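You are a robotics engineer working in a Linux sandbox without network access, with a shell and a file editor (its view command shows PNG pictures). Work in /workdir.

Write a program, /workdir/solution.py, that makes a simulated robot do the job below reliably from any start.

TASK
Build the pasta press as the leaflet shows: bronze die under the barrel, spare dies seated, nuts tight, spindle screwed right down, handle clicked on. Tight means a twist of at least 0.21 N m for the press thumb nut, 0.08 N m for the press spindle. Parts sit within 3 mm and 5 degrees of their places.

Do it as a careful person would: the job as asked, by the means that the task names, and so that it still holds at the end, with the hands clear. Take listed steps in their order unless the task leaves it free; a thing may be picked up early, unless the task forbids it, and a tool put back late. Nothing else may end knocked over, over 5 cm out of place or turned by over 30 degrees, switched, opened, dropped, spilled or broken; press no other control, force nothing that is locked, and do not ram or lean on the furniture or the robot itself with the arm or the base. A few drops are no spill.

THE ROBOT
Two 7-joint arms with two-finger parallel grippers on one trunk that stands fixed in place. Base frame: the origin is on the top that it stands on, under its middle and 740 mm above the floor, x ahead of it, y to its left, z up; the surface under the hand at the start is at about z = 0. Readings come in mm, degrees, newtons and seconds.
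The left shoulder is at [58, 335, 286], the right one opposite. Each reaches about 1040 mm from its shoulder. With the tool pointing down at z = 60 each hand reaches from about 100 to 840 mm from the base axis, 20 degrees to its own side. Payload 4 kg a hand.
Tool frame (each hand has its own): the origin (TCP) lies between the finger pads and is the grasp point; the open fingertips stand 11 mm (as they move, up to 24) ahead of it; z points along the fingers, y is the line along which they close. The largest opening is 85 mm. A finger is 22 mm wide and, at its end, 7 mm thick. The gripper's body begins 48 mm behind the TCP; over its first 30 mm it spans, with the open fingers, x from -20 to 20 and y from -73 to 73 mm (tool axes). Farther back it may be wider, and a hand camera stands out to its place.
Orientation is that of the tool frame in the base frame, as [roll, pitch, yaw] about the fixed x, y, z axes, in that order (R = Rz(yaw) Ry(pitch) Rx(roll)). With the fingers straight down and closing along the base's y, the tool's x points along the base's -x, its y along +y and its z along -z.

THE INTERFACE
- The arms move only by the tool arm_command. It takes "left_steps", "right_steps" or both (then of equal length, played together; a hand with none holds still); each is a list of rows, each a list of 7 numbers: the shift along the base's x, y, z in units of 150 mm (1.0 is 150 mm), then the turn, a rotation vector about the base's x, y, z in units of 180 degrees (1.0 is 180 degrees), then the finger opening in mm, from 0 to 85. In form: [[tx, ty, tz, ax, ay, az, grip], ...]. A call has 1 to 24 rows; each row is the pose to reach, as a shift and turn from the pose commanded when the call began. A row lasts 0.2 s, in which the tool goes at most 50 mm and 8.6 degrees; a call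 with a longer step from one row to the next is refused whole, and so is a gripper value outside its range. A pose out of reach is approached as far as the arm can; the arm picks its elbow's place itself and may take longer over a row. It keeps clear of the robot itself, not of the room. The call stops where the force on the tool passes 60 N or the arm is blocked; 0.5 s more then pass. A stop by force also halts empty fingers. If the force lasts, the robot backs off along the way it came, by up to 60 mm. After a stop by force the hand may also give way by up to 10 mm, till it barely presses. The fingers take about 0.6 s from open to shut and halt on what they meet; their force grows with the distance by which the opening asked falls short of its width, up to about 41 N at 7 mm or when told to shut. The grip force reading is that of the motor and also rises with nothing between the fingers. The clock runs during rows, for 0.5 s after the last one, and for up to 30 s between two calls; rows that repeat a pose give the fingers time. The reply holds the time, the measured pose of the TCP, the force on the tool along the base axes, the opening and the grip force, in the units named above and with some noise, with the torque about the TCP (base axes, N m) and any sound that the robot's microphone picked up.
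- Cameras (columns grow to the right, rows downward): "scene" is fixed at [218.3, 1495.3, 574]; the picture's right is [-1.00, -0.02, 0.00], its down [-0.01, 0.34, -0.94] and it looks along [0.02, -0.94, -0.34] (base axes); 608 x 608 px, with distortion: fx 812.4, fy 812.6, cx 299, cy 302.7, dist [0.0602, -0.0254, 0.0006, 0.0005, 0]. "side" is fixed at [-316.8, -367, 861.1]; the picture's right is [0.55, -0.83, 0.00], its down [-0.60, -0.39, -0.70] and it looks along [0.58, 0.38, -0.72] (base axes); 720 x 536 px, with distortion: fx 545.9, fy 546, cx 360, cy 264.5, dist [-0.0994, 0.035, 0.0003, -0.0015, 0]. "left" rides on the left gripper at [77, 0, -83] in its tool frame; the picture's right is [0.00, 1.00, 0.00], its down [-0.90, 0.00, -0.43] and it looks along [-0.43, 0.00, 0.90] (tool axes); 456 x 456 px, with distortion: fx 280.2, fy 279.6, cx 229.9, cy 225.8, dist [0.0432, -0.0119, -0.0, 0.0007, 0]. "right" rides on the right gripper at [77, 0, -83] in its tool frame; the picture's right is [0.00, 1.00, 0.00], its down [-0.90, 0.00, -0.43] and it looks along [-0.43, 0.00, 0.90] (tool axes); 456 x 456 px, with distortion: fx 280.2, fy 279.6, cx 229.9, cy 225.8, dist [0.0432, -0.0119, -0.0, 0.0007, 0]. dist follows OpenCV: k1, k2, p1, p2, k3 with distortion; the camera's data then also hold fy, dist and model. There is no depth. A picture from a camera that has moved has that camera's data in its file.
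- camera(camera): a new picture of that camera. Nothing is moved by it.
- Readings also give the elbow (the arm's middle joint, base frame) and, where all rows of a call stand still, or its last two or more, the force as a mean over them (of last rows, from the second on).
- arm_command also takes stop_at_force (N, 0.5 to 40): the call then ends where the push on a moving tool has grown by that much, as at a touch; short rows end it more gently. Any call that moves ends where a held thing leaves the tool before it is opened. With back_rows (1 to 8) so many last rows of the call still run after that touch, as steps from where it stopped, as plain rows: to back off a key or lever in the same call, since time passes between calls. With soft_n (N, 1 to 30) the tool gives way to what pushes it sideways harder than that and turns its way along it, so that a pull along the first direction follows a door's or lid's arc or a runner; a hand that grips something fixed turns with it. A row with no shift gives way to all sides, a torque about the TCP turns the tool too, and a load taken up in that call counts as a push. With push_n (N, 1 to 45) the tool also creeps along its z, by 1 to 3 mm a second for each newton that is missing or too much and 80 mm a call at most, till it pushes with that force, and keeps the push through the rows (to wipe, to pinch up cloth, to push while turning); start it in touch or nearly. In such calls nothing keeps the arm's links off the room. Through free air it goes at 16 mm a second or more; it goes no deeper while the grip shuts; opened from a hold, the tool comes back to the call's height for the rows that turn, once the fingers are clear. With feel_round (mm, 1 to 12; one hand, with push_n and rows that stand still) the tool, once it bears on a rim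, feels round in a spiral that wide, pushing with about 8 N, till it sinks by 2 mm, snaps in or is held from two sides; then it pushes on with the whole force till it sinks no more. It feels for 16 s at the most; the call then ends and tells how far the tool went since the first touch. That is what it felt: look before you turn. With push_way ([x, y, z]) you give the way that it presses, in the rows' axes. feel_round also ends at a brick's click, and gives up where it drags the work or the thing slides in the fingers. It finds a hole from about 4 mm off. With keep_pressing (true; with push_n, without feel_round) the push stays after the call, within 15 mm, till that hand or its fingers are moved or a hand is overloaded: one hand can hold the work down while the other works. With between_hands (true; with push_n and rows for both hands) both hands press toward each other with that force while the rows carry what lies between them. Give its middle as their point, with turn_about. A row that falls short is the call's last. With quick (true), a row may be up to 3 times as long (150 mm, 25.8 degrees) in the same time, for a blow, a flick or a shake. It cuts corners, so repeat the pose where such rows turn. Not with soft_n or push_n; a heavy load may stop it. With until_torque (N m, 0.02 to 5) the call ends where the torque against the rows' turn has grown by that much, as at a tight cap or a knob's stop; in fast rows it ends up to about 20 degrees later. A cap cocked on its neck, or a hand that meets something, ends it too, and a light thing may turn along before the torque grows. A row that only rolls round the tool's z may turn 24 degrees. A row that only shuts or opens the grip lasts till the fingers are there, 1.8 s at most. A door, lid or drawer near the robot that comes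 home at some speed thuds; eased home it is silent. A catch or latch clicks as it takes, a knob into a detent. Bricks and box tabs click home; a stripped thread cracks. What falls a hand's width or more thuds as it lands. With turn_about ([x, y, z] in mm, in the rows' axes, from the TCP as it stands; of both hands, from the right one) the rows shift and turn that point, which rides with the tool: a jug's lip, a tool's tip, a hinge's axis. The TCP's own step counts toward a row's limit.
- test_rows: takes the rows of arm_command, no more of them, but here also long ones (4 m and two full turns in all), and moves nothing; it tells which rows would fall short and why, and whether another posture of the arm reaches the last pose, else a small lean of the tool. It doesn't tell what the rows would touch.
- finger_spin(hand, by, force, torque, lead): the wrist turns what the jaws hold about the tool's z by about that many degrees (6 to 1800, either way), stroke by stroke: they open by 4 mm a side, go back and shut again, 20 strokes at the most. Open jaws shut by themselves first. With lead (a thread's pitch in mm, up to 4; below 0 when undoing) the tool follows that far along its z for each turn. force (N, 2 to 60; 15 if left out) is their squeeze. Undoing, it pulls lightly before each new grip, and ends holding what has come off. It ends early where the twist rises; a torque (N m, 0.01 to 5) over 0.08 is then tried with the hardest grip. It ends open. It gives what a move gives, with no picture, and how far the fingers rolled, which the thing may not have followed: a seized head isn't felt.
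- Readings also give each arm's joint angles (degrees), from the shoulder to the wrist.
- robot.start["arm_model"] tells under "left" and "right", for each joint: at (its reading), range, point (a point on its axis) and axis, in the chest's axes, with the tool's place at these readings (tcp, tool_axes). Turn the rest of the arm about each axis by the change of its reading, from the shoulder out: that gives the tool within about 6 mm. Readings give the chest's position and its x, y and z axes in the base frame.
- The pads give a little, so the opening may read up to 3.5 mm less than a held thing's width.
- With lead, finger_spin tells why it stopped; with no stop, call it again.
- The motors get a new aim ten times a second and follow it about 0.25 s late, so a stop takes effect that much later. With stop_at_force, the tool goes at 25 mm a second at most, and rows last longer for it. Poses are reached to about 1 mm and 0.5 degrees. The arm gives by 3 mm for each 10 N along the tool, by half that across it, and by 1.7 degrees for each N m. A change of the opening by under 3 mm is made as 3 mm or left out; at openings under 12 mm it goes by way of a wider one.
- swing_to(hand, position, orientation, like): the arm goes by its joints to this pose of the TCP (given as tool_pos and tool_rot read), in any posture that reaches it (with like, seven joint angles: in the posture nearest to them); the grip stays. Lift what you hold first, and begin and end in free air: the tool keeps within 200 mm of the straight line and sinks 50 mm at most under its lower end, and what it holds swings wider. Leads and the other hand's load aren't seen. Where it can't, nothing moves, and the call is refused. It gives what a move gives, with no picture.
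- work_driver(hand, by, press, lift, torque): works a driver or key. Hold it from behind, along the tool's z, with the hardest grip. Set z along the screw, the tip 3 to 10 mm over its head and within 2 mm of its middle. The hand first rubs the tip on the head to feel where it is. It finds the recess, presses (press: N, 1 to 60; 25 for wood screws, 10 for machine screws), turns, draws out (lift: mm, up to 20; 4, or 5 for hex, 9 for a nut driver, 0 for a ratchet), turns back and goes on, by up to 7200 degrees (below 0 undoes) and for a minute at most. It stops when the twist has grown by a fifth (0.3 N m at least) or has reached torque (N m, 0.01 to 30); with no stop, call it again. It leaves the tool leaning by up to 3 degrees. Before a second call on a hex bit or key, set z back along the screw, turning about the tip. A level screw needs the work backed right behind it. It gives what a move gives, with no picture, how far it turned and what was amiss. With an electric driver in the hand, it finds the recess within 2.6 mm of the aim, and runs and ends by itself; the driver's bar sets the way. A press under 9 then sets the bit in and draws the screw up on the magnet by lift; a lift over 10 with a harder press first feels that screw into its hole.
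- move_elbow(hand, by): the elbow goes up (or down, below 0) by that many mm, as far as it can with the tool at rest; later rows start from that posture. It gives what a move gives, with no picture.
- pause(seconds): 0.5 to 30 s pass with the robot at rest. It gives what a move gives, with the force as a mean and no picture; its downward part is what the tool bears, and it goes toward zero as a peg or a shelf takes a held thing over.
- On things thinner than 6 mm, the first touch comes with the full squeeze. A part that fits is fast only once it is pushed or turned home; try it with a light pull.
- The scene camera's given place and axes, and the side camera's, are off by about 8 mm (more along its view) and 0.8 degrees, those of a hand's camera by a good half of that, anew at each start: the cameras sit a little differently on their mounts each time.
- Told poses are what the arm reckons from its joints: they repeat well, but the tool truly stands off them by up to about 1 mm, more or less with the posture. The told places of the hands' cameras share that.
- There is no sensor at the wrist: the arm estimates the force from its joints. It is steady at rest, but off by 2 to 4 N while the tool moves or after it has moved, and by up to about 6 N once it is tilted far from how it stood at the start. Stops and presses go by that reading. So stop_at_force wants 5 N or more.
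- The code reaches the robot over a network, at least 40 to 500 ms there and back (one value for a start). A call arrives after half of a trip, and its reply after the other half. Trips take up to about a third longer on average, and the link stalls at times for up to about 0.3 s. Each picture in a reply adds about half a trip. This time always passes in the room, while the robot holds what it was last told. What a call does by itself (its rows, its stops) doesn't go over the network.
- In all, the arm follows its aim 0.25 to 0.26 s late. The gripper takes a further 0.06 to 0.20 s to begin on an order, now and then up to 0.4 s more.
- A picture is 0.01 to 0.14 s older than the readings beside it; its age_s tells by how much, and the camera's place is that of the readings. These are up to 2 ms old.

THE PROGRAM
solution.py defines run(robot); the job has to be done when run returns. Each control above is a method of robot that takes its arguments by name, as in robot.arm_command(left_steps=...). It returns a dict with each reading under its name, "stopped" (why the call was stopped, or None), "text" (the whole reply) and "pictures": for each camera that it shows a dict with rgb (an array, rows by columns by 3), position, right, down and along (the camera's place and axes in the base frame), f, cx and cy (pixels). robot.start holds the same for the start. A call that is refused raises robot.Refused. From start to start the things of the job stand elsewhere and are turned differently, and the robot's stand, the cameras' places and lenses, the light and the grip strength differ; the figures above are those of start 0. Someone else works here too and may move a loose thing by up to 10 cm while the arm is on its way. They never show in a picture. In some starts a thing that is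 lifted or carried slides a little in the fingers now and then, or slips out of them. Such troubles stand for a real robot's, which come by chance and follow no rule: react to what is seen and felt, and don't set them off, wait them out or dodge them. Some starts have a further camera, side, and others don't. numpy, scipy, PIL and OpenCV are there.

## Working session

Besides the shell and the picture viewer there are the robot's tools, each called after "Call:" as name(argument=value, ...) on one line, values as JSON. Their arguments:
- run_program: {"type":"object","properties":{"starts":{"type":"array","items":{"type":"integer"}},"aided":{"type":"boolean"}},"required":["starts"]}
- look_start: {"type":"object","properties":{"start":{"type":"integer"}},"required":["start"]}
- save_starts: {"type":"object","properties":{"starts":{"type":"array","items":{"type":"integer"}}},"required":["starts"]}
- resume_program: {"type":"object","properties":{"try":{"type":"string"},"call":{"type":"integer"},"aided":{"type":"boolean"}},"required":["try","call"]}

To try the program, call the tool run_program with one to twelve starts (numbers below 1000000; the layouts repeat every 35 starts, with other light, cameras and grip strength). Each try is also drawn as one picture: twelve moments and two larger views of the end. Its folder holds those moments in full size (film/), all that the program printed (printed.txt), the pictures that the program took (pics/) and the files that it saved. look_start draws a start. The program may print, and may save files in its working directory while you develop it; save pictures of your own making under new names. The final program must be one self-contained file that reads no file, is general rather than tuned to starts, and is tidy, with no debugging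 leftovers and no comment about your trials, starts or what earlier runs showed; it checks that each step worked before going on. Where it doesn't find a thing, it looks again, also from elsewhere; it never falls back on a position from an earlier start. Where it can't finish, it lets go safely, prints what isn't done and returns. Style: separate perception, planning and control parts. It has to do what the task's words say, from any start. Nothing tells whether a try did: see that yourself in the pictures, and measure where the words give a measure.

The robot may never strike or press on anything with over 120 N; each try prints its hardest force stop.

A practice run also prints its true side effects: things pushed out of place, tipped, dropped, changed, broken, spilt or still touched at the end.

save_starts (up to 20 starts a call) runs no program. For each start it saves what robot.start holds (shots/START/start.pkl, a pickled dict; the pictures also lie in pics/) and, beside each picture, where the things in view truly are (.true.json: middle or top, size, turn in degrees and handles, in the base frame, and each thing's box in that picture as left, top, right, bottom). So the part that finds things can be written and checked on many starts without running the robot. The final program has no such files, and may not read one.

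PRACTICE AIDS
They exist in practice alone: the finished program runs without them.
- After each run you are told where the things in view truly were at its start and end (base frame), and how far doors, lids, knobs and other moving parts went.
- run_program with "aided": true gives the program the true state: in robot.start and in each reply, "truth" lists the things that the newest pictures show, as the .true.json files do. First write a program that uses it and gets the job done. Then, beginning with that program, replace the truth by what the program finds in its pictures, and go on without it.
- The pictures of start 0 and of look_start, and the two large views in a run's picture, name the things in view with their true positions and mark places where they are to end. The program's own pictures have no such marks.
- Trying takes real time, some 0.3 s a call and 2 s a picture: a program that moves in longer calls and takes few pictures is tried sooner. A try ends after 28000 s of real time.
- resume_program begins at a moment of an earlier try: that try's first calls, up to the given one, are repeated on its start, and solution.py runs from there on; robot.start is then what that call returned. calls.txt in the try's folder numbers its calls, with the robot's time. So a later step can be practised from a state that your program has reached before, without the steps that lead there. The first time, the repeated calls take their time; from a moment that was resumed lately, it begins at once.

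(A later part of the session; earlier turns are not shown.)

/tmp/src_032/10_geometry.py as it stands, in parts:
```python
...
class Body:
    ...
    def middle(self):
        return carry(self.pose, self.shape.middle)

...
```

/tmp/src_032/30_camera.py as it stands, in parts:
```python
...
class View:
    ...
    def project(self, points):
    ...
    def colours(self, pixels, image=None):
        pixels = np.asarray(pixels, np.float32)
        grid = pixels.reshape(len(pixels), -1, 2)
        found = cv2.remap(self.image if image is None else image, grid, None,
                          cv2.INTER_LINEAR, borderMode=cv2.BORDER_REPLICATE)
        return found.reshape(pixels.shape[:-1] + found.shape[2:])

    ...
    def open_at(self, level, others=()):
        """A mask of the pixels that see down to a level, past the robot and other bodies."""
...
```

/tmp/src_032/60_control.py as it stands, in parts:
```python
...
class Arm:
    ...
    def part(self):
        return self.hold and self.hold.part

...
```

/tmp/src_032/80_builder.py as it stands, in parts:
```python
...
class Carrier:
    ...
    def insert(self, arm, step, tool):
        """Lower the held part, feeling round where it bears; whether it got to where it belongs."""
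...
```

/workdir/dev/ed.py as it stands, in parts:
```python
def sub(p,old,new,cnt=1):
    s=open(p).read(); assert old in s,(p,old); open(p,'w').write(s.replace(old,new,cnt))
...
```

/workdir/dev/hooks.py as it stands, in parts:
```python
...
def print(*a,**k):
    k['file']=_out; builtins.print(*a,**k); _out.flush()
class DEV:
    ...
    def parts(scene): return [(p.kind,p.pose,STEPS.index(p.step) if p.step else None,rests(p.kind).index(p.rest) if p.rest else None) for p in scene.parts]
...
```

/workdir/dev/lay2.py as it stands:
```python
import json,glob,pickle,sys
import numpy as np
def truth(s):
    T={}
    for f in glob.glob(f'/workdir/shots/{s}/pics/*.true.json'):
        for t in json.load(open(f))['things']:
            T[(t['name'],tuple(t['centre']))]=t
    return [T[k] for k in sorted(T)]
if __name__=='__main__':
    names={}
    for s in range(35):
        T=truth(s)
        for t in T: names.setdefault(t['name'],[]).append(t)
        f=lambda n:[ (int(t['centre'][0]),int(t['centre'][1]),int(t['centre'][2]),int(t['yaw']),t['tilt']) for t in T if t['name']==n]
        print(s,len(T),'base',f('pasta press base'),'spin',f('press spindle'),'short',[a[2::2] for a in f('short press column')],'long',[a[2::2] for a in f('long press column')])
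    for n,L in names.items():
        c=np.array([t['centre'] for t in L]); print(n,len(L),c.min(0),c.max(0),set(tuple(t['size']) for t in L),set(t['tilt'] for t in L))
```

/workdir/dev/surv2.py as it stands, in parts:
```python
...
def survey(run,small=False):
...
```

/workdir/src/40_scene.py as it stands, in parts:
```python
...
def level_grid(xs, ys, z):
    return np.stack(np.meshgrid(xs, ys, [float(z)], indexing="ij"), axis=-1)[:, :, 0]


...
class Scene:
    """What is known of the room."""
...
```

View /workdir/view/a.png

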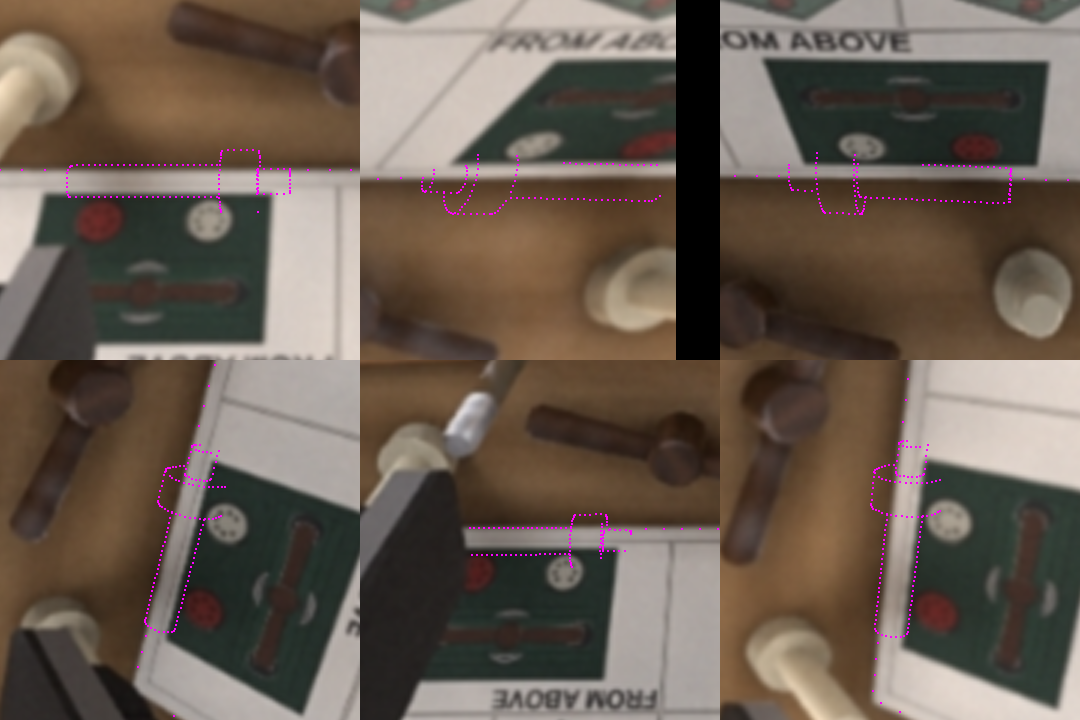

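```bash
cd /workdir && cat src/40_scene.py
```

```text
# ======================================================================================
# Perception: the table and what stands on it
# ======================================================================================

CELL = 2.0      # of the plans that are drawn from the pictures


def level_grid(xs, ys, z):
    return np.stack(np.meshgrid(xs, ys, [float(z)], indexing="ij"), axis=-1)[:, :, 0]


def table_edges(views):
    """Where the wooden top ends on the right and on the far side."""
    xs, ys = np.arange(150.0, 950.0, 5.0), np.arange(-1100.0, 400.0, 5.0)
    grid = level_grid(xs, ys, 0)
    seen, wood = np.zeros((2,) + grid.shape[:2])
    for view in views:
        pixels = view.project(grid)
        shown = view.colours(pixels, view.open_at(0)) > 0.9
        seen += shown
        wood += shown & (view.share("pale", pixels) < 0.5)
    near = xs < 700
    right = ys[wood[near].sum(axis=0) > np.maximum(0.5 * seen[near].sum(axis=0), 3)].min()
    inside = ys > right
    far = xs[wood[:, inside].sum(axis=1) > np.maximum(0.2 * seen[:, inside].sum(axis=1), 3)].max()
    return right, far


class Face:
    """A level patch of one look that a part turns upward: a ring, or a bar along x."""

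    def __init__(self, look, level, ring_=None, bar=None, backed=False):
        self.look, self.level, self.ring, self.bar, self.backed = look, level, ring_, bar, backed

    def kernel(self, yaw):
        """Weights that compare the patch with its surroundings in a plan."""
        size = int((max(self.ring or self.bar) * 1.3 + 12) / CELL)
        steps = np.arange(-size, size + 1) * CELL
        x, y, _ = np.moveaxis(carry(turn(-Z * yaw), level_grid(steps, steps, 0)), -1, 0)
        if self.ring:
            out = np.maximum(np.hypot(x, y) - self.ring[1],
                             self.ring[0] - np.hypot(x, y) if self.ring[0] else -99)
        else:
            out = np.maximum(np.abs(x) - self.bar[0], np.abs(y) - self.bar[1])
        inside = ramp(out, 0.5, -1.5) * (out > -14)
        around = ramp(out, 0.5, 2.5) * (out < 7) * (x < self.bar[0] if self.backed else 1)
        return (inside / inside.sum() - around / around.sum()).astype(np.float32)


class Rest:
    """One way in which a part can rest: its pose at the origin and the faces that it shows."""

    def __init__(self, pose, *faces, turns=None, outline=None):
        self.pose, self.faces, self.outline = pose, faces, outline
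        self.turns = turns or (180 if faces[0].bar else 1)

    def settle(self, part, views, known, reach=3):
        """Fit a part that rests in this way; returns how well its edges agree."""
        freedom = {part: ON_LEVEL_TURNING if self.faces[0].bar else ON_LEVEL}
        if self.outline:
            fit(freedom, views, known, (2 * reach, reach), look=self.outline)
        if abs(self.pose[2, 2]) < 0.5:
            fit(freedom, views, known, (1.5 * reach, reach))
        quality, pose = agreement(fit(freedom, views, known, (reach, 2, 1.5))), part.pose
        if quality < 0.45:
            fit(freedom, views, known, (3 * reach, 2 * reach))
            wider = agreement(fit(freedom, views, known, (reach, 2, 1.5)))
            if wider > quality + 0.15:
                return wider
        part.pose = pose
        return quality


def gap_to(part, others):
    return min(other.distance(part.points).min() for other in others)


def prop_up(part, views, known, quality):
    """Fit a part in every way, as it may lie on another; that is kept if it agrees much better."""
    level = part.pose
    if gap_to(part, known) < 15:
        fit({part: EVERY_WAY}, views, known, (6, 4, 3))
        propped = agreement(fit({part: EVERY_WAY}, views, known, (3, 2, 1.5)))
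        if propped > quality + 0.08 and part.points[:, 2].min() > -2 and gap_to(part, known) < 4:
            return propped
    part.pose = level
    return quality


def supported(part, known):
    """Whether a loose part rests on the table or on something known."""
    bottom, usual = (carry(pose, part.shape.hull)[:, 2].min() for pose in (part.pose, part.rest.pose))
    return abs(bottom - usual) < 2.5 or (bottom > -2 and gap_to(part, known) < 4)


def lying(kind, low_end, high_end):
    """The pose of a round part on its side, its ends' middles at these heights."""
    length = SHAPES[kind].high[2]
    rise = np.degrees(np.arcsin((high_end - low_end) / length))
    return shift(z=(low_end + high_end) / 2) @ turn(Y * (90 - rise)) @ shift(z=-length / 2)


def upended(kind):
    return shift(z=SHAPES[kind].high[2]) @ turn(X * 180)


def on_edge(kind, level, tilt=0.0):
    """The pose of a long part that is tipped on its side, with its z = `level` over the origin."""
    pose = turn(Y * tilt) @ turn(X * 90) @ shift(z=-level)
    return raised(pose, -carry(pose, SHAPES[kind].points)[:, 2].min())


STANDING = np.eye(4)
DIES = ("white die", "red die", "bronze die")
RESTS = {
    "leaflet": [Rest(shift(-5), Face("pale", 4, bar=(5, 210), backed=True))],
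    "base": [Rest(STANDING, Face("green", SLAB - 2, bar=(102, 69)), turns=360)],
    "die plate": [Rest(STANDING, Face("green", 12, bar=(88, 28)))],
    "bridge": [Rest(STANDING, Face("green", 12, bar=(88, 18)), Face("brass", 22, (8, 15)))],
    "dish": [Rest(STANDING, Face("pale", 16, bar=(53, 28)), outline="pale")],
    "handle": [Rest(STANDING, Face("brown", 25, bar=(76, 8)))],
    "red die": [Rest(STANDING, Face("red", 15, (0, 20)))],
    "long column": [Rest(shift(z=foot), Face("brass", foot + 100, (4, 8.5))) for foot in (0, RACK_TOP)]
    + [Rest(lying("long column", 8, 8), Face("brass", 11, bar=(50, 7)))],
    "bronze die": [Rest(STANDING, Face("brass", 15, (0, 20)))],
    "piston": [Rest(STANDING, Face("white", 75, (0, 9)), Face("white", 15, (0, 18))),
               Rest(lying("piston", 19.9, 8.9), Face("white", 20, bar=(37, 9)), turns=360)],
    "barrel": [Rest(STANDING, Face("steel", 64, (18.5, 23.5))),
               Rest(lying("barrel", 27.5, 23), Face("steel", 42, bar=(32, 15)), turns=360)],
    "white die": [Rest(STANDING, Face("white", 15, (0, 20)))],
    "spindle": [Rest(lying("spindle", *ends), Face("steel", 18, bar=(48, 6.5)), turns=360)
                for ends in ((7, 17), (18, 13.5))]
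    + [Rest(shift(z=4), Face("steel", 88, (0, 14)), Face("steel", 100, (0, 6)))],
    "short column": [Rest(shift(z=foot), Face("steel", foot + 62, (4.5, 10))) for foot in (0, RACK_TOP)]
    + [Rest(lying("short column", 10, 10), Face("steel", 16, bar=(31, 7)))],
    "nut": [Rest(STANDING, Face("black", 15, (0, 14)))],
}
LOOKS = {kind: ways[0].faces[0].look for kind, ways in RESTS.items()}
# Further ways in which a part may rest after a fall.
OVERTURNED = {
    **{kind: [Rest(lying(kind, 20, 20), Face(LOOKS[kind], 33, bar=(9, 17)))] for kind in DIES},
    "die plate": [Rest(upended("die plate"), Face("green", 12, bar=(88, 28))),
                  Rest(on_edge("die plate", 6), Face("green", 50, bar=(88, 7)), turns=360)],
    "bridge": [Rest(upended("bridge"), Face("green", 22, bar=(88, 18))),
               Rest(on_edge("bridge", 6), Face("green", 32, bar=(88, 7)), turns=360)],
    "dish": [Rest(upended("dish"), Face("pale", 16, bar=(53, 28)), outline="pale"),
             Rest(on_edge("dish", 12), Face("pale", 48, bar=(53, 13)), turns=360, outline="pale"),
             Rest(STANDING, Face("grey", 20, bar=(53, 28)), outline="grey")],
    "handle": [Rest(shift(z=0.5) @ upended("handle"), Face("brown", 14, bar=(76, 8)))]
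    + [Rest(on_edge("handle", 21.5, tilt), Face("brown", 18, bar=(76, 8)), turns=360) for tilt in (-4, 4)],
    "barrel": [Rest(upended("barrel"), Face("steel", 64, (20, 27)))],
    "nut": [Rest(upended("nut"), Face("black", 10, (0, 14))),
            Rest(lying("nut", 14, 14), Face("black", 22, bar=(8, 12)), turns=360)],
}
COUNTS = {"long column": 2, "short column": 2, "nut": 2}


def rests(kind):
    return RESTS[kind] + OVERTURNED.get(kind, [])


class Plan:
    """A stretch of the table seen from above, drawn from several views.

    Parts are sought that rest at the height of its `floor`, also overturned if they have `fallen`.
    """

    def __init__(self, views, xs, ys, floor=0.0, fallen=False):
        self.views, self.xs, self.ys = views, np.arange(*xs, CELL), np.arange(*ys, CELL)
        self.floor, self.fallen = floor, fallen

    def layer(self, look, level, known):
        """How much each cell has a look at that level, by the views that show it."""
        grid, total, count = level_grid(self.xs, self.ys, level), 0.0, 0.5
        for view in self.views:
            pixels = view.project(grid)
            shown = view.colours(pixels, view.open_at(level, known))
            total, count = total + shown * view.share(look, pixels), count + shown
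        return total / count

    def places(self, kind, rest, known):
        """Parts that may rest in this way beside the known ones, the likeliest places first."""
        layers = [self.layer(face.look, self.floor + face.level, known) for face in rest.faces]
        best, yaws = np.zeros((2,) + layers[0].shape)
        length = max(rest.faces[0].bar or (100,))
        for yaw in np.arange(0, min(rest.turns, 180), max(2.0, 360 / length)) - 90:
            score = np.mean([cv2.filter2D(layer, -1, face.kernel(yaw), borderType=cv2.BORDER_CONSTANT)
                             for layer, face in zip(layers, rest.faces)], axis=0)
            yaws[score > best] = yaw
            best = np.maximum(best, score)
        peaks = np.argwhere((best == ndimage.maximum_filter(best, 11)) & (best > 0.12))
        for i, j in sorted(peaks, key=lambda peak: -best[tuple(peak)]):
            for flip in range(0, rest.turns, 180):
                part = Part(kind, planar(self.xs[i], self.ys[j], self.floor, yaws[i, j] + flip) @ rest.pose)
                part.rest, part.score = rest, best[i, j]
                if not any(overlap(part, other, 3.5 + 5 * self.fallen) for other in known):
                    yield part

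    def candidates(self, kind, known, count=3):
        """Parts of a kind, fitted to the views, the likeliest first."""
        found = []
        for rest in rests(kind) if self.fallen else RESTS[kind]:
            for part in itertools.islice(self.places(kind, rest, known), count * max(1, rest.turns // 180)):
                views = [view for view in self.views if view.inside(view.project(part.middle), -20)]
                quality = rest.settle(part, views, known)
                if len(views) > 2 and (self.fallen or abs(rest.pose[2, 2]) < 0.5):
                    quality = prop_up(part, views, known, quality)
                part.score *= quality
                part.quality = quality  # dev
                found.append(part)
        return sorted(found, key=lambda part: -part.score)


def presence(part, views, others):
    """How much of a part's surface has its colour in the views; None if little of it is in view."""
    look = "grey" if LOOKS[part.kind] in ("white", "steel", "black", "pale") else LOOKS[part.kind]
    points, others = part.points, [other for other in others if other is not part]
    points = points + 1.5 * unit(part.middle - points)
    shares = [view.share(look, view.project(shown)) for view in views
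              for shown in [points[view.shows(points, others)]] if len(shown) > 0.4 * len(points)]
    return float(np.concatenate(shares).mean()) if shares else None


def believable(part, views, others):
    return supported(part, others) and (presence(part, views, others) or 0) > 0.2


def evidence(part, views, others):
    """How much better than by chance a part's contour lies on edges, weighted by how likely its pose is."""
    contours = fit({part: 0 * ON_LEVEL}, views, others, (1.5,))
    weight = believable(part, views, others) * (0.85 if part.pose[2, 2] < -0.9 else 1.0)
    return weight * np.sqrt(sum(map(len, contours))) * max(agreement(contours) - 0.2, 0)


def polish(part, views, others):
    """Fit a loose part from poses round its own, also turned over, while that makes it agree better."""
    best, most = part.pose, evidence(part, views, others)
    for _ in range(3):
        start, least, middle = best, most, carry(best, part.shape.middle)
        yaws = (0, -10, 10) if part.rest.turns > 1 else (0,)
        turns = [Z * yaw for yaw in yaws] + [180 * start[:3, 0], 180 * start[:3, 1]]
        poses = [turned_about(start, vector, middle) for vector in turns]
        poses += [moved(start, length * way) for length in (4, 10) for way in (X, -X, Y, -Y)]
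        for pose in poses:
            part.pose = pose
            prop_up(part, views, others, part.rest.settle(part, views, others))
            found = evidence(part, views, others)
            if found > most:
                best, most = part.pose, found
        if most <= 1.1 * least:
            break
    part.pose = best


def overlap(one, other, depth=3.5):
    if np.linalg.norm(one.middle - other.middle) > one.shape.radius + other.shape.radius or \
            "rack" in (one.kind, other.kind):
        return False
    return min(one.distance(other.points).min(), other.distance(one.points).min()) < -depth


def rack_under(columns, views, known):
    """The rack, if two long columns stand on its pegs."""
    near, far = sorted((column.pose[:3, 3] for column in columns), key=lambda foot: -foot[1])
    if min(near[2], far[2]) < 5 or abs(np.linalg.norm(far - near) - 55) > 8:
        return None
    rack = Part("rack", planar(*(near + far)[:2] / 2, 0, heading(far - near)))
    fit({rack: ON_LEVEL_TURNING * [0.1, 0.1, 0, 0, 0, 0.3]}, views, known, (4, 3, 2))
    return rack


def fit_leaflet(leaflet, views, others):
    """Fit the leaflet from several poses along its front, as its printed lines may pass for its sides."""
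    start, poses = leaflet.pose, {}
    for aside in range(-36, 37, 12):
        leaflet.pose = start @ shift(y=aside)
        quality = agreement(fit({leaflet: ON_LEVEL_TURNING}, views, others, (8, 5, 3, 2)))
        poses[quality] = leaflet.pose
    leaflet.pose = poses[max(poses)]


def fit_press(press, views, others):
    """Fit the press from a rough pose; returns how well its edges agree."""
    fit({press: ON_LEVEL_TURNING}, views, others, (14, 8), look="green")
    return agreement(fit({press: ON_LEVEL_TURNING}, views, others, (5, 3, 2, 1.5)))


NUDGE = np.array([0.1, 0.1, 0, 0, 0, 0.04])     # tempers a fit where little change is likely
GREEN_KINDS = ("base", "die plate", "bridge")
OTHER_KINDS = ("dish", "handle", "red die", "long column", "bronze die", "piston", "barrel",
               "white die", "spindle", "short column", "nut")
LOOSE_KINDS = GREEN_KINDS[1:] + OTHER_KINDS
FLOORS = (0.0, 14.0)    # the table, and the tops of the flat things on it
LIKELY = 0.07       # the least score of a part that is believed


class Scene:
    """What is known of the room."""

    def __init__(self):
        self.right_wall = self.far_wall = None
        self.parts = []
        self.mistaken = []      # kinds and places that a closer look did not bear out
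        self.unknown = []       # bodies that stand for what has not been seen yet

    @property
    def bodies(self):
        return self.parts + self.unknown

    def all(self, kind):
        return [part for part in self.parts if part.kind == kind]

    def one(self, kind):
        return next(iter(self.all(kind)), None)

    def loose(self, kind):
        return [part for part in self.all(kind) if not part.fitted]

    def fitted(self, step):
        return next((part for part in self.parts if part.step is step), None)

    def lacks(self, kinds):
        return [kind for kind in kinds if len(self.all(kind)) < COUNTS.get(kind, 1)]

    def find_walls(self, views):
        right, self.far_wall = table_edges(views)
        self.right_wall = right - WINDOW_FRAME

    @property
    def extent(self):
        return (-60, self.far_wall - 15), (self.right_wall + 35, self.right_wall + 1215)

    def table(self, views):
        return Plan(views, *self.extent)

    def find_large(self, views):
        """The leaflet and the green parts, which show even to cameras that are not calibrated."""
        plan = self.table(views)
        for kind in self.lacks(("leaflet",) + GREEN_KINDS):
            part = next(plan.places(kind, RESTS[kind][0], self.parts), None)
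            if part and part.score > 0.25:
                self.parts.append(part)

    def calibrate(self, views):
        """Correct the cameras' mounts by the green parts, which they saw from several sides."""
        mounts = list({view.mount: None for view in views})
        green = {part: ON_LEVEL_TURNING for part in self.parts if part.kind in GREEN_KINDS}
        fit(green, views, self.parts, (16, 12, 8, 5), mounts, "green")
        fit(green, views, self.parts, (5, 4, 3), mounts)
        base, poses = self.one("base"), {}
        for flip in (0, 180):
            base.pose = base.pose @ turn(Z * flip)
            quality = agreement(fit({base: ON_LEVEL_TURNING}, views, self.parts, (2,)))
            poses[quality] = base.pose
        base.pose = poses[max(poses)]
        fit(green, views, self.parts, (4, 3, 2, 2, 1.5, 1.5), mounts)
        for leaflet in self.all("leaflet"):
            fit_leaflet(leaflet, views, self.parts)

    def adopt(self, candidates, least, depth=3.5):
        """Believe in the first of the candidates that are lacking, score enough and have room."""
        for part in candidates:
            if part.score > least and self.lacks([part.kind]) and \
                    not any(overlap(part, other, depth) for other in self.parts):
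                self.parts.append(part)

    def find_small(self, plan):
        for kind in self.lacks(LOOSE_KINDS):
            self.adopt(plan.candidates(kind, self.parts, 2 + COUNTS.get(kind, 1)), LIKELY)
            if kind == "long column" and len(self.all(kind)) == 2 and not self.one("rack"):
                self.parts += filter(None, [rack_under(self.all(kind), plan.views, self.parts)])

    def fallen(self, kind, views, xs, ys, count):
        """Parts that may have fallen within a stretch of the table, the likeliest first."""
        parts = [part for floor in FLOORS
                 for part in Plan(views, xs, ys, floor, True).candidates(kind, self.parts, count)
                 if believable(part, views, self.parts)]
        for part in parts:
            for other, middle in self.mistaken:
                part.score *= 0.3 if other == kind and np.linalg.norm(part.middle - middle) < 40 else 1
        return sorted(parts, key=lambda part: -part.score)

    def find_anew(self, part, views):
        """Decide by close views how a part rests; whether it is there."""
        self.parts.remove(part)
        middle = part.middle
        options = [part] + self.fallen(part.kind, views, *(middle[:2, None] + [-150, 150]), 2)[:2]
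        for option in options:
            polish(option, views, self.parts)
        best = max(options, key=lambda option: evidence(option, views, self.parts))
        print("    anew", [(rests(p.kind).index(p.rest), round(float(p.points[:, 2].min())), round(float(evidence(p, views, self.parts)), 1)) for p in options], best.middle.round(), DEV.error(best))  # dev
        there = evidence(best, views, self.parts) > 2.9
        if there:
            self.parts.append(best)
        else:
            self.mistaken.append((part.kind, middle))
        return there

    def confirm(self, part, views):
        """Follow a loose part; whether it is still there, or None if the views don't show it."""
        if presence(part, views, self.parts) is None:
            return None
        before = part.pose  # dev
        quality = part.rest.settle(part, views, self.parts, 5)
        share = presence(part, views, self.parts) or 0.0
        if len(views) == 1 or quality < 0.35: print("    confirm", part.kind, round(quality, 2), round(share, 2), np.round(part.pose[:3, 3] - before[:3, 3], 1), DEV.error(part))  # dev
        return quality > 0.25 and share > 0.08

    def find_in_place(self, step, views):
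        """Look for a part that was lost on its way to its place: it may have dropped there."""
        part = Part(step.kind, raised(self.one("base").pose @ step.place, step.proud))
        if self.follow_fitted(part, views) > 0.35 and (presence(part, views, self.parts) or 0) > 0.15:
            part.rest = RESTS[step.kind][0]
            part.step = step if step.entry > 12 else None
            self.parts.append(part)

    def forget_missing(self, views):
        """Follow the press, and forget the loose parts that are no longer where they were."""
        if self.follow_press(views) is False:
            self.find_press(views)
        for kind in LOOSE_KINDS:
            for part in self.loose(kind):
                known, share = part.pose, presence(part, views, self.parts)
                if self.confirm(part, views) is False:
                    part.pose = known
                    if share < 0.65:
                        self.parts.remove(part)

    def find_lacking(self, views, least, step):
        """Seek the parts that are lacking; returns those that seem to lie loose."""
        before = list(self.parts)
        if self.lacks([step.kind]) and not self.fitted(step):
            self.find_in_place(step, views)
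        for kind in self.lacks(LOOSE_KINDS):
            self.adopt(self.fallen(kind, views, *self.extent, 3), least, 8.0)
        print("    found", [(p.kind, p.middle.round(), round(float(p.score), 2), DEV.error(p)) for p in self.parts if p not in before and not p.fitted], "lacks", self.lacks(LOOSE_KINDS))  # dev
        return [part for part in self.parts if part not in before and not part.fitted]

    @property
    def press(self):
        """The base and all that is fitted to it."""
        return self.all("base") + [part for part in self.parts if part.fitted]

    def move_press(self, pose):
        change = pose @ inverse(self.one("base").pose)
        print("    press", np.round(pose[:2, 3] - self.one("base").pose[:2, 3], 1), round(yaw_of(change), 2), end=" ")  # dev
        for part in self.press:
            part.pose = change @ part.pose
        print(DEV.error(self.one("base")))  # dev

    def follow_press(self, views):
        """Follow the press, which may have slid; whether it is there, or None if it is hidden."""
        press, others = merged(self.press), [part for part in self.parts if part not in self.press]
        known = press.pose
        contours = fit({press: ON_LEVEL_TURNING * NUDGE}, views, others, (5, 3, 2, 1.5))
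        quality, pose = agreement(contours), press.pose
        print("    q", round(quality, 2), sum(map(len, contours)), end="")  # dev
        if sum(map(len, contours)) < 40:
            print()  # dev
            return None
        if quality < 0.45:
            press.pose = known
            wider = fit_press(press, views, others)
            print(" wider", round(wider, 2), end="")  # dev
            if wider > quality + 0.1:
                quality, pose = wider, press.pose
        if quality > 0.25:
            self.move_press(pose)
        return quality > 0.25

    def find_press(self, views):
        """Find the press after it has been moved."""
        press, others = merged(self.press), [part for part in self.parts if part not in self.press]
        fixed = [part for part in others if part.kind not in LOOSE_KINDS]
        poses = {}
        for base in itertools.islice(self.table(views).places("base", RESTS["base"][0], fixed), 6):
            press.pose = base.pose
            quality = fit_press(press, views, others)
            poses[quality] = press.pose
        if poses and max(poses) > 0.4:
            self.move_press(poses[max(poses)])

    def follow_fitted(self, part, views):
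        """Follow a part within the play that it has in its place; returns how well its edges agree."""
        before = part.pose  # dev
        freedom = ON_LEVEL_TURNING if part.kind in BARS else ON_LEVEL
        contours = fit({part: freedom * NUDGE * 2}, views, self.parts, (4, 3, 2, 1.5))
        print("    fitted", part.kind, round(agreement(contours), 2), sum(map(len, contours)), np.round(part.pose[:2, 3] - before[:2, 3], 1), round(yaw_of(part.pose @ inverse(before)), 2), DEV.error(part), presence(part, views, self.parts))  # dev
        return agreement(contours)


class Hold:
    """How a part sits between the fingers (`pose`, in the tool's frame), by the hand's camera.

    The first view is taken while the part still rests, so it shows how a free fit errs.
    """

    def __init__(self, part, tool, view, others):
        self.part = part
        closing = tool[:3, 1]
        level = np.array([[*unit(np.cross(closing, Z)), 0, 0, 0], [*closing / 2, 0, 0, 0], [0, 0, 0, *Z / 2]])
        before = part.pose  # dev
        fit({part: level}, [view], others, (5, 3, 2, 2))
        self.pose = inverse(tool) @ part.pose
        self.quality, seen = self.fit_from(self.pose, tool, view, others)
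        self.error = inverse(self.pose) @ seen
        print("    hold", round(self.quality, 2), np.round((part.pose[:3, 3] - before[:3, 3]) @ tool[:3, :3], 1), "bias", np.round(seen[:3, 3] - self.pose[:3, 3], 1), np.round(turn_of(seen @ inverse(self.pose)), 1), DEV.error(part))  # dev

    def fit_from(self, pose, tool, view, others):
        body = Body(self.part.shape, tool @ pose)
        along, closing, ahead = tool[:3, :3].T
        rows = np.array([[*along * 1.5, 0, 0, 0], [*closing / 2, 0, 0, 0], [*ahead * 1.5, 0, 0, 0],
                         [0, 0, 0, *closing * 2], [0, 0, 0, *body.pose[:3, 2] / 2]])
        others = [other for other in others if other is not self.part]
        for reaches in ((8, 5, 3), (3, 2, 2)):
            contours = fit({body: rows}, [view], others, reaches)
        return agreement(contours), inverse(tool) @ body.pose

    def follow(self, tool, view, others):
        """Follow the part, which may have slid or tipped; whether it can be made out."""
        expected = self.pose @ self.error
        quality, seen = self.fit_from(expected, tool, view, others)
        print("    held", round(quality, 2), end="")  # dev
        if quality < 0.8 * self.quality:
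            least, slides = quality + 0.03, itertools.product(range(-30, 25, 6), (0, -6, 6), (0, -8, 8))
        else:
            least, slides = quality + 0.08, itertools.product(range(-30, 0, 4), [0], [0])
        for up, along, tip in slides:
            other = self.fit_from(shift(along) @ turn(Y * tip) @ expected @ shift(z=up), tool, view, others)
            merit = other[0] - distance(other[1], expected) / 400
            if merit > least:
                least, (quality, seen) = merit, other
                print(" search", round(quality, 2), end="")  # dev
        print(" of", round(self.quality, 2), np.round(seen[:3, 3] - expected[:3, 3], 1), np.round(turn_of(seen @ inverse(expected)), 1), end=" ")  # dev
        if quality < 0.55 * self.quality:
            return False
        if not alike(seen, expected, 1.2, 1.8):
            print("SLID", end=" ")  # dev
            self.pose = seen @ inverse(self.error)
        self.part.pose = tool @ self.pose
        print(DEV.error(self.part))  # dev
        return True
```

```bash
cd /workdir && python3 - <<'E'
import sys; sys.path.insert(0,'dev')
from lay2 import truth
for t in truth(32): print(t['name'],t['centre'],t['yaw'],t['tilt'])
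E
```

```text
bronze die [191.0, -351.0, 8.0] 159.0 0
catch dish [447.0, 312.0, 12.0] 114.0 0
die plate [139.0, 126.0, 6.0] -22.0 0
long press column [435.0, -329.0, 60.0] -87.0 0
long press column [438.0, -384.0, 60.0] -87.0 0
pasta press base [344.0, -44.0, 110.0] -87.0 0
press barrel [297.0, 333.0, 32.0] -69.0 0
press bridge [410.0, 163.0, 11.0] 1.0 0
press piston [516.0, -226.0, 38.0] 67.0 0
press spindle [563.0, -402.0, 12.0] -9.0 84
press thumb nut [254.0, -261.0, 8.0] -30.0 0
press thumb nut [331.0, -233.0, 8.0] 125.0 0
red die [319.0, -496.0, 8.0] 149.0 0
short press column [219.0, -126.0, 31.0] -9.0 0
short press column [270.0, -363.0, 31.0] 76.0 0
white die [157.0, -245.0, 8.0] 117.0 0
```

```bash
cd /workdir && cat src/30_camera.py && cat > dev/t44.py <<'E'
exec(open('/workdir/dev/surv2.py').read().split("if __name__==")[0])
old=Scene.adopt
def adopt(s,c,*a):
    print(c and c[0].kind,[(p.middle.round().tolist(),round(float(p.score),2),round(float(p.quality),2)) for p in c[:5]]); old(s,c,*a)
Scene.adopt=adopt
b,views=survey(sys.argv[1],True)
E
python3 dev/t44.py 030_start102
```

```text
# ======================================================================================
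# Perception: pictures, and fitting shapes to their edges
# ======================================================================================

def tints(colours):
    """How warm, how green and how bright colours are, on a log scale."""
    red, green, blue = np.moveaxis(np.log(colours + np.float32(4)), -1, 0)
    return red - blue, green - (red + blue) / 2, (red + green + blue) / 3


def ramp(values, zero, one):
    return np.clip((values - zero) / (one - zero), 0, 1)


def looks_of(image, wood):
    """How much each pixel looks like each of the kit's materials, judged against the wood."""
    warm, green, bright = (a - b for a, b in zip(tints(image), tints(wood)))
    wooden = ((np.abs(warm) < 0.2) & (np.abs(green) < 0.05)).astype(np.float32)
    around = [cv2.blur(layer, (61, 61)) for layer in (wooden * bright, wooden)]
    bright = bright - around[0] / (around[1] + 0.01)
    red = ramp(green, -0.15, -0.25)
    grey = ramp(warm, -0.22, -0.42) * ramp(green, 0.06, 0.02) * (1 - red)
    return {"green": ramp(green, 0.0, 0.07) * ramp(warm, -0.45, -0.65),
            "brass": ramp(green, 0.05, 0.12) * ramp(warm, -0.62, -0.42),
            "red": red,
            "brown": ramp(green - 0.09 * warm, -0.025, -0.06) * ramp(bright, 0.3, 0.1) * (1 - red),
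            "grey": grey,
            "steel": grey * ramp(bright, -0.25, 0.0),
            "white": grey * ramp(bright, 0.1, 0.35),
            "black": grey * ramp(bright, -0.05, -0.25),
            "pale": ramp(warm, -0.22, -0.42)}


class Mount:
    """How a hand's camera truly sits, as a correction of its told pose, and how it shows wood."""

    def __init__(self, picture):
        self.correction = np.eye(4)
        upper = picture["rgb"][:260].reshape(-1, 3).astype(np.float32)
        warm = tints(upper)[0]
        self.wood = np.median(upper[np.abs(warm - np.percentile(warm, 80)) < 0.15], axis=0)


class View:
    """One picture of a hand camera, with the bodies of the robot that may stand in its way."""

    def __init__(self, picture, mount, robot):
        axes = np.array([picture["right"], picture["down"], picture["along"]], float).T
        self.told = shift(*picture["position"])
        self.told[:3, :3] = Rotation.from_matrix(axes).as_matrix()
        self.mount = mount
        self.robot = robot
        self.image = cv2.GaussianBlur(picture["rgb"].astype(np.float32), (0, 0), 0.7)
        self.size = np.array(self.image.shape[1::-1])
        self.lens = np.array([[picture["f"], 0, picture["cx"]],
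                              [0, picture.get("fy", picture["f"]), picture["cy"]], [0, 0, 1]])
        self.distortion = np.array(picture.get("dist", np.zeros(5)), float)

    @property
    def pose(self):
        return self.told @ self.mount.correction

    @property
    def eye(self):
        return self.pose[:3, 3]

    def looks(self):
        return {look: (250 * layer).astype(np.uint8)
                for look, layer in looks_of(self.image, self.mount.wood).items()}

    def project(self, points):
        local = carry(inverse(self.pose), points)
        depth = np.maximum(local[..., 2], 1e-3)
        x, y = (np.clip(local[..., i] / depth, -1.5, 1.5) for i in (0, 1))
        k1, k2, p1, p2, k3 = self.distortion
        r2 = x * x + y * y
        gain = 1 + r2 * (k1 + r2 * (k2 + r2 * k3))
        bent = np.stack([x * gain + 2 * p1 * x * y + p2 * (r2 + 2 * x * x),
                         y * gain + 2 * p2 * x * y + p1 * (r2 + 2 * y * y)], axis=-1)
        return bent * np.diag(self.lens)[:2] + self.lens[:2, 2]

    def inside(self, pixels, margin=2.0):
        return ((pixels > margin) & (pixels < self.size - 1 - margin)).all(axis=-1)

    def colours(self, pixels, image=None):
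        pixels = np.asarray(pixels, np.float32)
        grid = pixels.reshape(len(pixels), -1, 2)
        found = cv2.remap(self.image if image is None else image, grid, None,
                          cv2.INTER_LINEAR, borderMode=cv2.BORDER_REPLICATE)
        return found.reshape(pixels.shape[:-1] + found.shape[2:])

    def share(self, look, pixels):
        """How much pixels have a look, from 0 to 1."""
        return self.colours(pixels, self.looks[look]) / np.float32(250)

    def shows(self, points, others=()):
        """Which points are in the picture, hidden neither by the robot nor by other bodies."""
        shown = self.inside(self.project(points), 5.0)
        for other in (*self.robot, *others):
            if shown.any():
                shown[shown] = ~other.hides(self.eye, points[shown], 0.7)
        return shown

    def open_at(self, level, others=()):
        """A mask of the pixels that see down to a level, past the robot and other bodies."""
        mask = np.zeros(self.image.shape[:2], np.uint8)
        mask[3:-3, 3:-3] = 1
        for body in (*self.robot, *others):
            for skin in body.shape.skins:
                points = carry(body.pose, skin)
                points = points[(points[:, 2] > level - 3) & ((points - self.eye) @ self.pose[:3, 2] > 20)]
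                if len(points) > 2:
                    outline = cv2.convexHull(self.project(points).round().astype(np.int32))
                    cv2.fillConvexPoly(mask, outline, 0)
                    cv2.polylines(mask, [outline], True, 0, 2 if body.shape.radius < 150 else 6)
        return mask.astype(np.float32)


class Contour:
    """The edge points of a body that a view should show, with their normals in the picture."""

    def __init__(self, body, view, others=()):
        eye = view.eye
        local, tangents = body.shape.contour(carry(inverse(body.pose), eye))
        points = carry(body.pose, local)
        rays = unit(points - eye)
        across = np.cross(rays, tangents @ body.pose[:3, :3].T)
        keep = (np.linalg.norm(across, axis=1) > 0.2) & ~body.hides(eye, points - 0.3 * rays, -0.1)
        across = unit(across) * np.linalg.norm(points - eye, axis=1)[:, None] / view.lens[0, 0]

        def covered(pixels):
            return body.hides(eye, points + pixels * across + 300 * rays)

        one, other = covered(0.5), covered(-0.5)
        outer = one != other
        keep &= outer | (covered(2.5) & covered(-2.5))
        keep &= view.shows(points, others)
        across[one] *= -1
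        self.body, self.view = body, view
        self.local, self.outer = local[keep], outer[keep]
        points, across = points[keep], across[keep]
        along = view.project(points + 0.2 * tangents[keep] @ body.pose[:3, :3].T) - view.project(points)
        normals = unit(along[:, ::-1] * [1, -1])
        outward = np.sum(normals * (view.project(points + across) - view.project(points)), axis=1)
        self.normals = normals * np.where(outward < 0, -1, 1)[:, None]

    def __len__(self):
        return len(self.local)

    @property
    def pixels(self):
        return self.view.project(carry(self.body.pose, self.local))

    def match(self, reach, look=None):
        """Find the edge within so many pixels of each point: any, or the outline of a look."""
        steps = np.arange(-reach - 1.5, reach + 1.51, 0.5)
        pixels = self.pixels
        samples = pixels[:, None] + steps[:, None] * self.normals[:, None]
        along = self.normals[:, None, ::-1] * [1, -1]
        beside = [samples + side * along for side in (-1, 0, 1)]
        if look:
            profile = 100 * np.mean([self.view.share(look, row) for row in beside], axis=0)
            slope = np.maximum(profile[:, :-2] - profile[:, 2:], 0) * self.outer[:, None]
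            profile = profile[..., None]
        else:
            profile = np.mean([self.view.colours(row) for row in beside], axis=0)
            slope = np.linalg.norm(profile[:, 2:] - profile[:, :-2], axis=-1)
        steps = steps[2:-2]
        before, here, after = slope[:, :-2], slope[:, 1:-1], slope[:, 2:]
        merit = here * (here >= before) * (here > after) * np.exp(-0.5 * (steps / reach) ** 2)
        rows, best = np.arange(len(pixels)), merit.argmax(axis=1)
        before, here, after = before[rows, best], here[rows, best], after[rows, best]
        bend = np.maximum(2 * here - before - after, 1e-6)
        offsets = steps[best] + 0.25 * np.clip((after - before) / bend, -1, 1)
        self.targets = pixels + offsets[:, None] * self.normals
        contrast = here / (profile[rows, best + 2].mean(axis=-1) + 25)
        self.weights = np.clip((contrast - 0.04) / 0.12, 0, 1) * (merit[rows, best] > 0)

    def misses(self):
        """How far each point lies from the edge that was found for it, in pixels."""
        return np.sum((self.targets - self.pixels) * self.normals, axis=1)

    def slopes(self):
        """The points, and how a shift of each moves it along its normal."""
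        points = carry(self.body.pose, self.local)
        pixels = self.view.project(points)
        moves = [self.view.project(points + 0.1 * axis) - pixels for axis in np.eye(3)]
        return points, np.stack([np.sum(m * self.normals, axis=1) for m in moves], axis=1) * 10


def twist_pose(twist):
    return shift(*twist[:3]) @ turn(twist[3:])


def fit(freedoms, views, others=(), reaches=(4, 3, 2, 1.5), mounts=(), look=None):
    """Move bodies, and camera mounts if given, till their contours lie on the pictures' edges.

    `freedoms` maps each body to the rows (shift, turn about its middle) along which it may
    move; a row's length is how far it may be expected to.  Returns the last contours.
    """
    starts = dict(zip(freedoms, np.cumsum([0] + [len(rows) for rows in freedoms.values()])))
    count = sum(len(rows) for rows in freedoms.values())
    starts.update({mount: count + 6 * i for i, mount in enumerate(mounts)})
    count += 6 * len(mounts)
    mount_rows = np.diag([4.0, 4.0, 4.0, 0.5, 0.5, 0.5])
    total, contours = np.zeros(count), []
    for reach in reaches:
        contours = [Contour(body, view, [o for o in others if o is not body])
                    for body in freedoms for view in views]
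        contours = [contour for contour in contours if len(contour)]
        for contour in contours:
            contour.match(reach, look)
        for _ in range(3):
            normal, right = np.eye(count), -total
            for contour in contours:
                body, view, misses = contour.body, contour.view, contour.misses()
                points, slopes = contour.slopes()
                rows = np.zeros((len(points), count))
                turning = np.radians(np.cross(points - body.middle, slopes))
                rows[:, starts[body]:starts[body] + len(freedoms[body])] = \
                    np.c_[slopes, turning] @ freedoms[body].T
                if view.mount in starts:
                    axes = view.pose[:3, :3]
                    turning = np.radians(np.cross(points - view.eye, slopes))
                    rows[:, starts[view.mount]:starts[view.mount] + 6] = \
                        -np.c_[slopes @ axes, turning @ axes] @ mount_rows
                weights = contour.weights / (1 + (misses / (0.4 * reach)) ** 2) ** 2
                normal += (rows.T * weights) @ rows
                right = right + (rows.T * weights) @ misses
            step = np.linalg.solve(normal, right)
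            total = total + step
            for body, rows in freedoms.items():
                twist = step[starts[body]:starts[body] + len(rows)] @ rows
                body.pose = moved(turned_about(body.pose, twist[3:], body.middle), twist[:3])
            for mount in mounts:
                twist = step[starts[mount]:starts[mount] + 6] @ mount_rows
                mount.correction = mount.correction @ twist_pose(twist)
    return contours


def agreement(contours):
    """The share of contour points that lie on a clear edge."""
    count = sum(len(contour) for contour in contours)
    hits = sum(np.sum(contour.weights * np.exp(-0.5 * (contour.misses() / 0.8) ** 2))
               for contour in contours)
    return float(hits / max(count, 20))


EVERY_WAY = np.diag([3.0, 3.0, 3.0, 4.0, 4.0, 4.0])
ON_LEVEL = np.diag([5.0, 5.0, 0, 0, 0, 0])[:2]
ON_LEVEL_TURNING = np.diag([5.0, 5.0, 0, 0, 0, 5.0])[[0, 1, 5]]
dish [([447.0, 312.0, 12.0], 0.31, 0.72), ([447.0, 312.0, 12.0], 0.29, 0.7), ([414.0, 324.0, 12.0], 0.07, 0.23)]
handle [([505.0, -89.0, 15.0], 0.39, 0.55), ([-56.0, -479.0, 15.0], 0.12, 0.26), ([-57.0, -416.0, 15.0], 0.11, 0.24)]
red die [([318.0, -496.0, 8.0], 0.49, 0.72)]
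long column [([438.0, -384.0, 60.0], 0.36, 0.71), ([435.0, -329.0, 60.0], 0.32, 0.73), ([438.0, -384.0, 50.0], 0.21, 0.51), ([435.0, -329.0, 50.0], 0.19, 0.54), ([440.0, -369.0, 8.0], 0.07, 0.25)]
bronze die [([191.0, -352.0, 8.0], 0.23, 0.75)]
piston [([516.0, -227.0, 38.0], 0.38, 0.66), ([676.0, -265.0, 14.0], 0.18, 0.34), ([561.0, -408.0, 14.0], 0.14, 0.33), ([569.0, -10.0, 14.0], 0.14, 0.23), ([158.0, -245.0, 38.0], 0.14, 0.39)]
barrel [([296.0, 333.0, 32.0], 0.43, 0.66), ([170.0, -234.0, 25.0], 0.02, 0.07), ([170.0, -236.0, 25.0], 0.02, 0.05), ([34.0, -44.0, 25.0], 0.01, 0.04), ([109.0, 294.0, 25.0], 0.01, 0.03)]
white die [([156.0, -245.0, 8.0], 0.62, 0.75), ([557.0, -379.0, 8.0], 0.08, 0.23), ([-34.0, -321.0, 8.0], 0.03, 0.12)]
spindle [([566.0, -167.0, 12.0], 0.16, 0.27), ([567.0, -47.0, 12.0], 0.15, 0.25), ([567.0, -139.0, 12.0], 0.15, 0.24), ([567.0, -76.0, 12.0], 0.14, 0.23), ([568.0, 45.0, 12.0], 0.14, 0.24)]
short column [([270.0, -363.0, 31.0], 0.62, 0.79), ([219.0, -126.0, 31.0], 0.5, 0.6), ([612.0, -259.0, 10.0], 0.28, 0.53), ([564.0, -418.0, 10.0], 0.16, 0.29), ([271.0, -354.0, 41.0], 0.15, 0.43)]
nut [([331.0, -233.0, 8.0], 0.71, 0.86), ([254.0, -261.0, 8.0], 0.64, 0.85), ([46.0, -18.0, 8.0], 0.05, 0.11), ([50.0, 5.0, 8.0], 0.03, 0.08)]
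030_start102 walls -692.0 765.0 (array([561., -55.]), 0.0, '->', array([564., -56.]), -0.3, 'score 0.73 q 0.84')
```

```bash
cd /workdir && cat dev/ed.py && cat dev/lay2.py | head -30 && python3 - <<'E'
import sys; sys.path.insert(0,'dev')
from ed import *
sub('src/40_scene.py','''        """How much each cell has a look at that level, by the views that show it."""
        grid, total, count = level_grid(self.xs, self.ys, level), 0.0, 0.5
        for view in self.views:
            pixels = view.project(grid)
            shown = view.colours(pixels, view.open_at(level, known))
''','''        """How much each cell has a look at that level, by the views that show it.

        The leaflet is left out well below the level too, as its margin and print may pass for parts.
        """
        grid, total, count = level_grid(self.xs, self.ys, level), 0.0, 0.5
        leaflets = [part for part in known if part.kind == "leaflet"]
        for view in self.views:
            pixels = view.project(grid)
            shown = view.colours(pixels, view.open_at(level, known) * view.open_at(level - 25, leaflets))
''')
E
python3 dev/t44.py 030_start102
```

```text
def sub(p,old,new,cnt=1):
    s=open(p).read(); assert old in s,(p,old); open(p,'w').write(s.replace(old,new,cnt))
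def between(p,a,b,new):
    s=open(p).read(); i=s.index(a); j=s.index(b,i) if b else len(s); open(p,'w').write(s[:i]+new+s[j:])
import json,glob,pickle,sys
import numpy as np
def truth(s):
    T={}
    for f in glob.glob(f'/workdir/shots/{s}/pics/*.true.json'):
        for t in json.load(open(f))['things']:
            T[(t['name'],tuple(t['centre']))]=t
    return [T[k] for k in sorted(T)]
if __name__=='__main__':
    names={}
    for s in range(35):
        T=truth(s)
        for t in T: names.setdefault(t['name'],[]).append(t)
        f=lambda n:[ (int(t['centre'][0]),int(t['centre'][1]),int(t['centre'][2]),int(t['yaw']),t['tilt']) for t in T if t['name']==n]
        print(s,len(T),'base',f('pasta press base'),'spin',f('press spindle'),'short',[a[2::2] for a in f('short press column')],'long',[a[2::2] for a in f('long press column')])
    for n,L in names.items():
        c=np.array([t['centre'] for t in L]); print(n,len(L),c.min(0),c.max(0),set(tuple(t['size']) for t in L),set(t['tilt'] for t in L))
dish [([447.0, 312.0, 12.0], 0.31, 0.72), ([447.0, 312.0, 12.0], 0.29, 0.7), ([414.0, 324.0, 12.0], 0.07, 0.23)]
handle [([505.0, -89.0, 15.0], 0.39, 0.55), ([-56.0, -479.0, 15.0], 0.12, 0.26), ([-57.0, -416.0, 15.0], 0.11, 0.24)]
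red die [([318.0, -496.0, 8.0], 0.49, 0.72)]
long column [([438.0, -384.0, 60.0], 0.36, 0.71), ([435.0, -329.0, 60.0], 0.32, 0.73), ([438.0, -384.0, 50.0], 0.21, 0.51), ([435.0, -329.0, 50.0], 0.19, 0.54), ([440.0, -369.0, 8.0], 0.07, 0.25)]
bronze die [([191.0, -352.0, 8.0], 0.23, 0.75)]
piston [([516.0, -227.0, 38.0], 0.38, 0.66), ([561.0, -408.0, 14.0], 0.14, 0.33), ([158.0, -245.0, 38.0], 0.14, 0.39), ([556.0, -394.0, 14.0], 0.12, 0.26), ([561.0, -405.0, 14.0], 0.11, 0.25)]
barrel [([296.0, 333.0, 32.0], 0.43, 0.66), ([170.0, -234.0, 25.0], 0.02, 0.07), ([726.0, -627.0, 25.0], 0.02, 0.07), ([727.0, -626.0, 25.0], 0.02, 0.06), ([170.0, -236.0, 25.0], 0.02, 0.05)]
white die [([156.0, -245.0, 8.0], 0.62, 0.75), ([557.0, -379.0, 8.0], 0.08, 0.23), ([-34.0, -321.0, 8.0], 0.03, 0.12)]
spindle [([563.0, -402.0, 12.0], 0.31, 0.56), ([563.0, -404.0, 16.0], 0.27, 0.48), ([563.0, -402.0, 16.0], 0.16, 0.29), ([563.0, -401.0, 12.0], 0.15, 0.26), ([-51.0, -370.0, 52.0], 0.06, 0.16)]
short column [([270.0, -363.0, 31.0], 0.62, 0.79), ([219.0, -126.0, 31.0], 0.5, 0.6), ([271.0, -354.0, 41.0], 0.15, 0.43), ([222.0, -123.0, 41.0], 0.15, 0.27), ([-43.0, -591.0, 10.0], 0.06, 0.31)]
nut [([331.0, -233.0, 8.0], 0.71, 0.86), ([254.0, -261.0, 8.0], 0.64, 0.85), ([-55.0, -571.0, 8.0], 0.02, 0.11), ([-55.0, -608.0, 8.0], 0.01, 0.09)]
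030_start102 walls -692.0 765.0 (array([561., -55.]), 0.0, '->', array([564., -56.]), -0.3, 'score 0.73 q 0.86')
```

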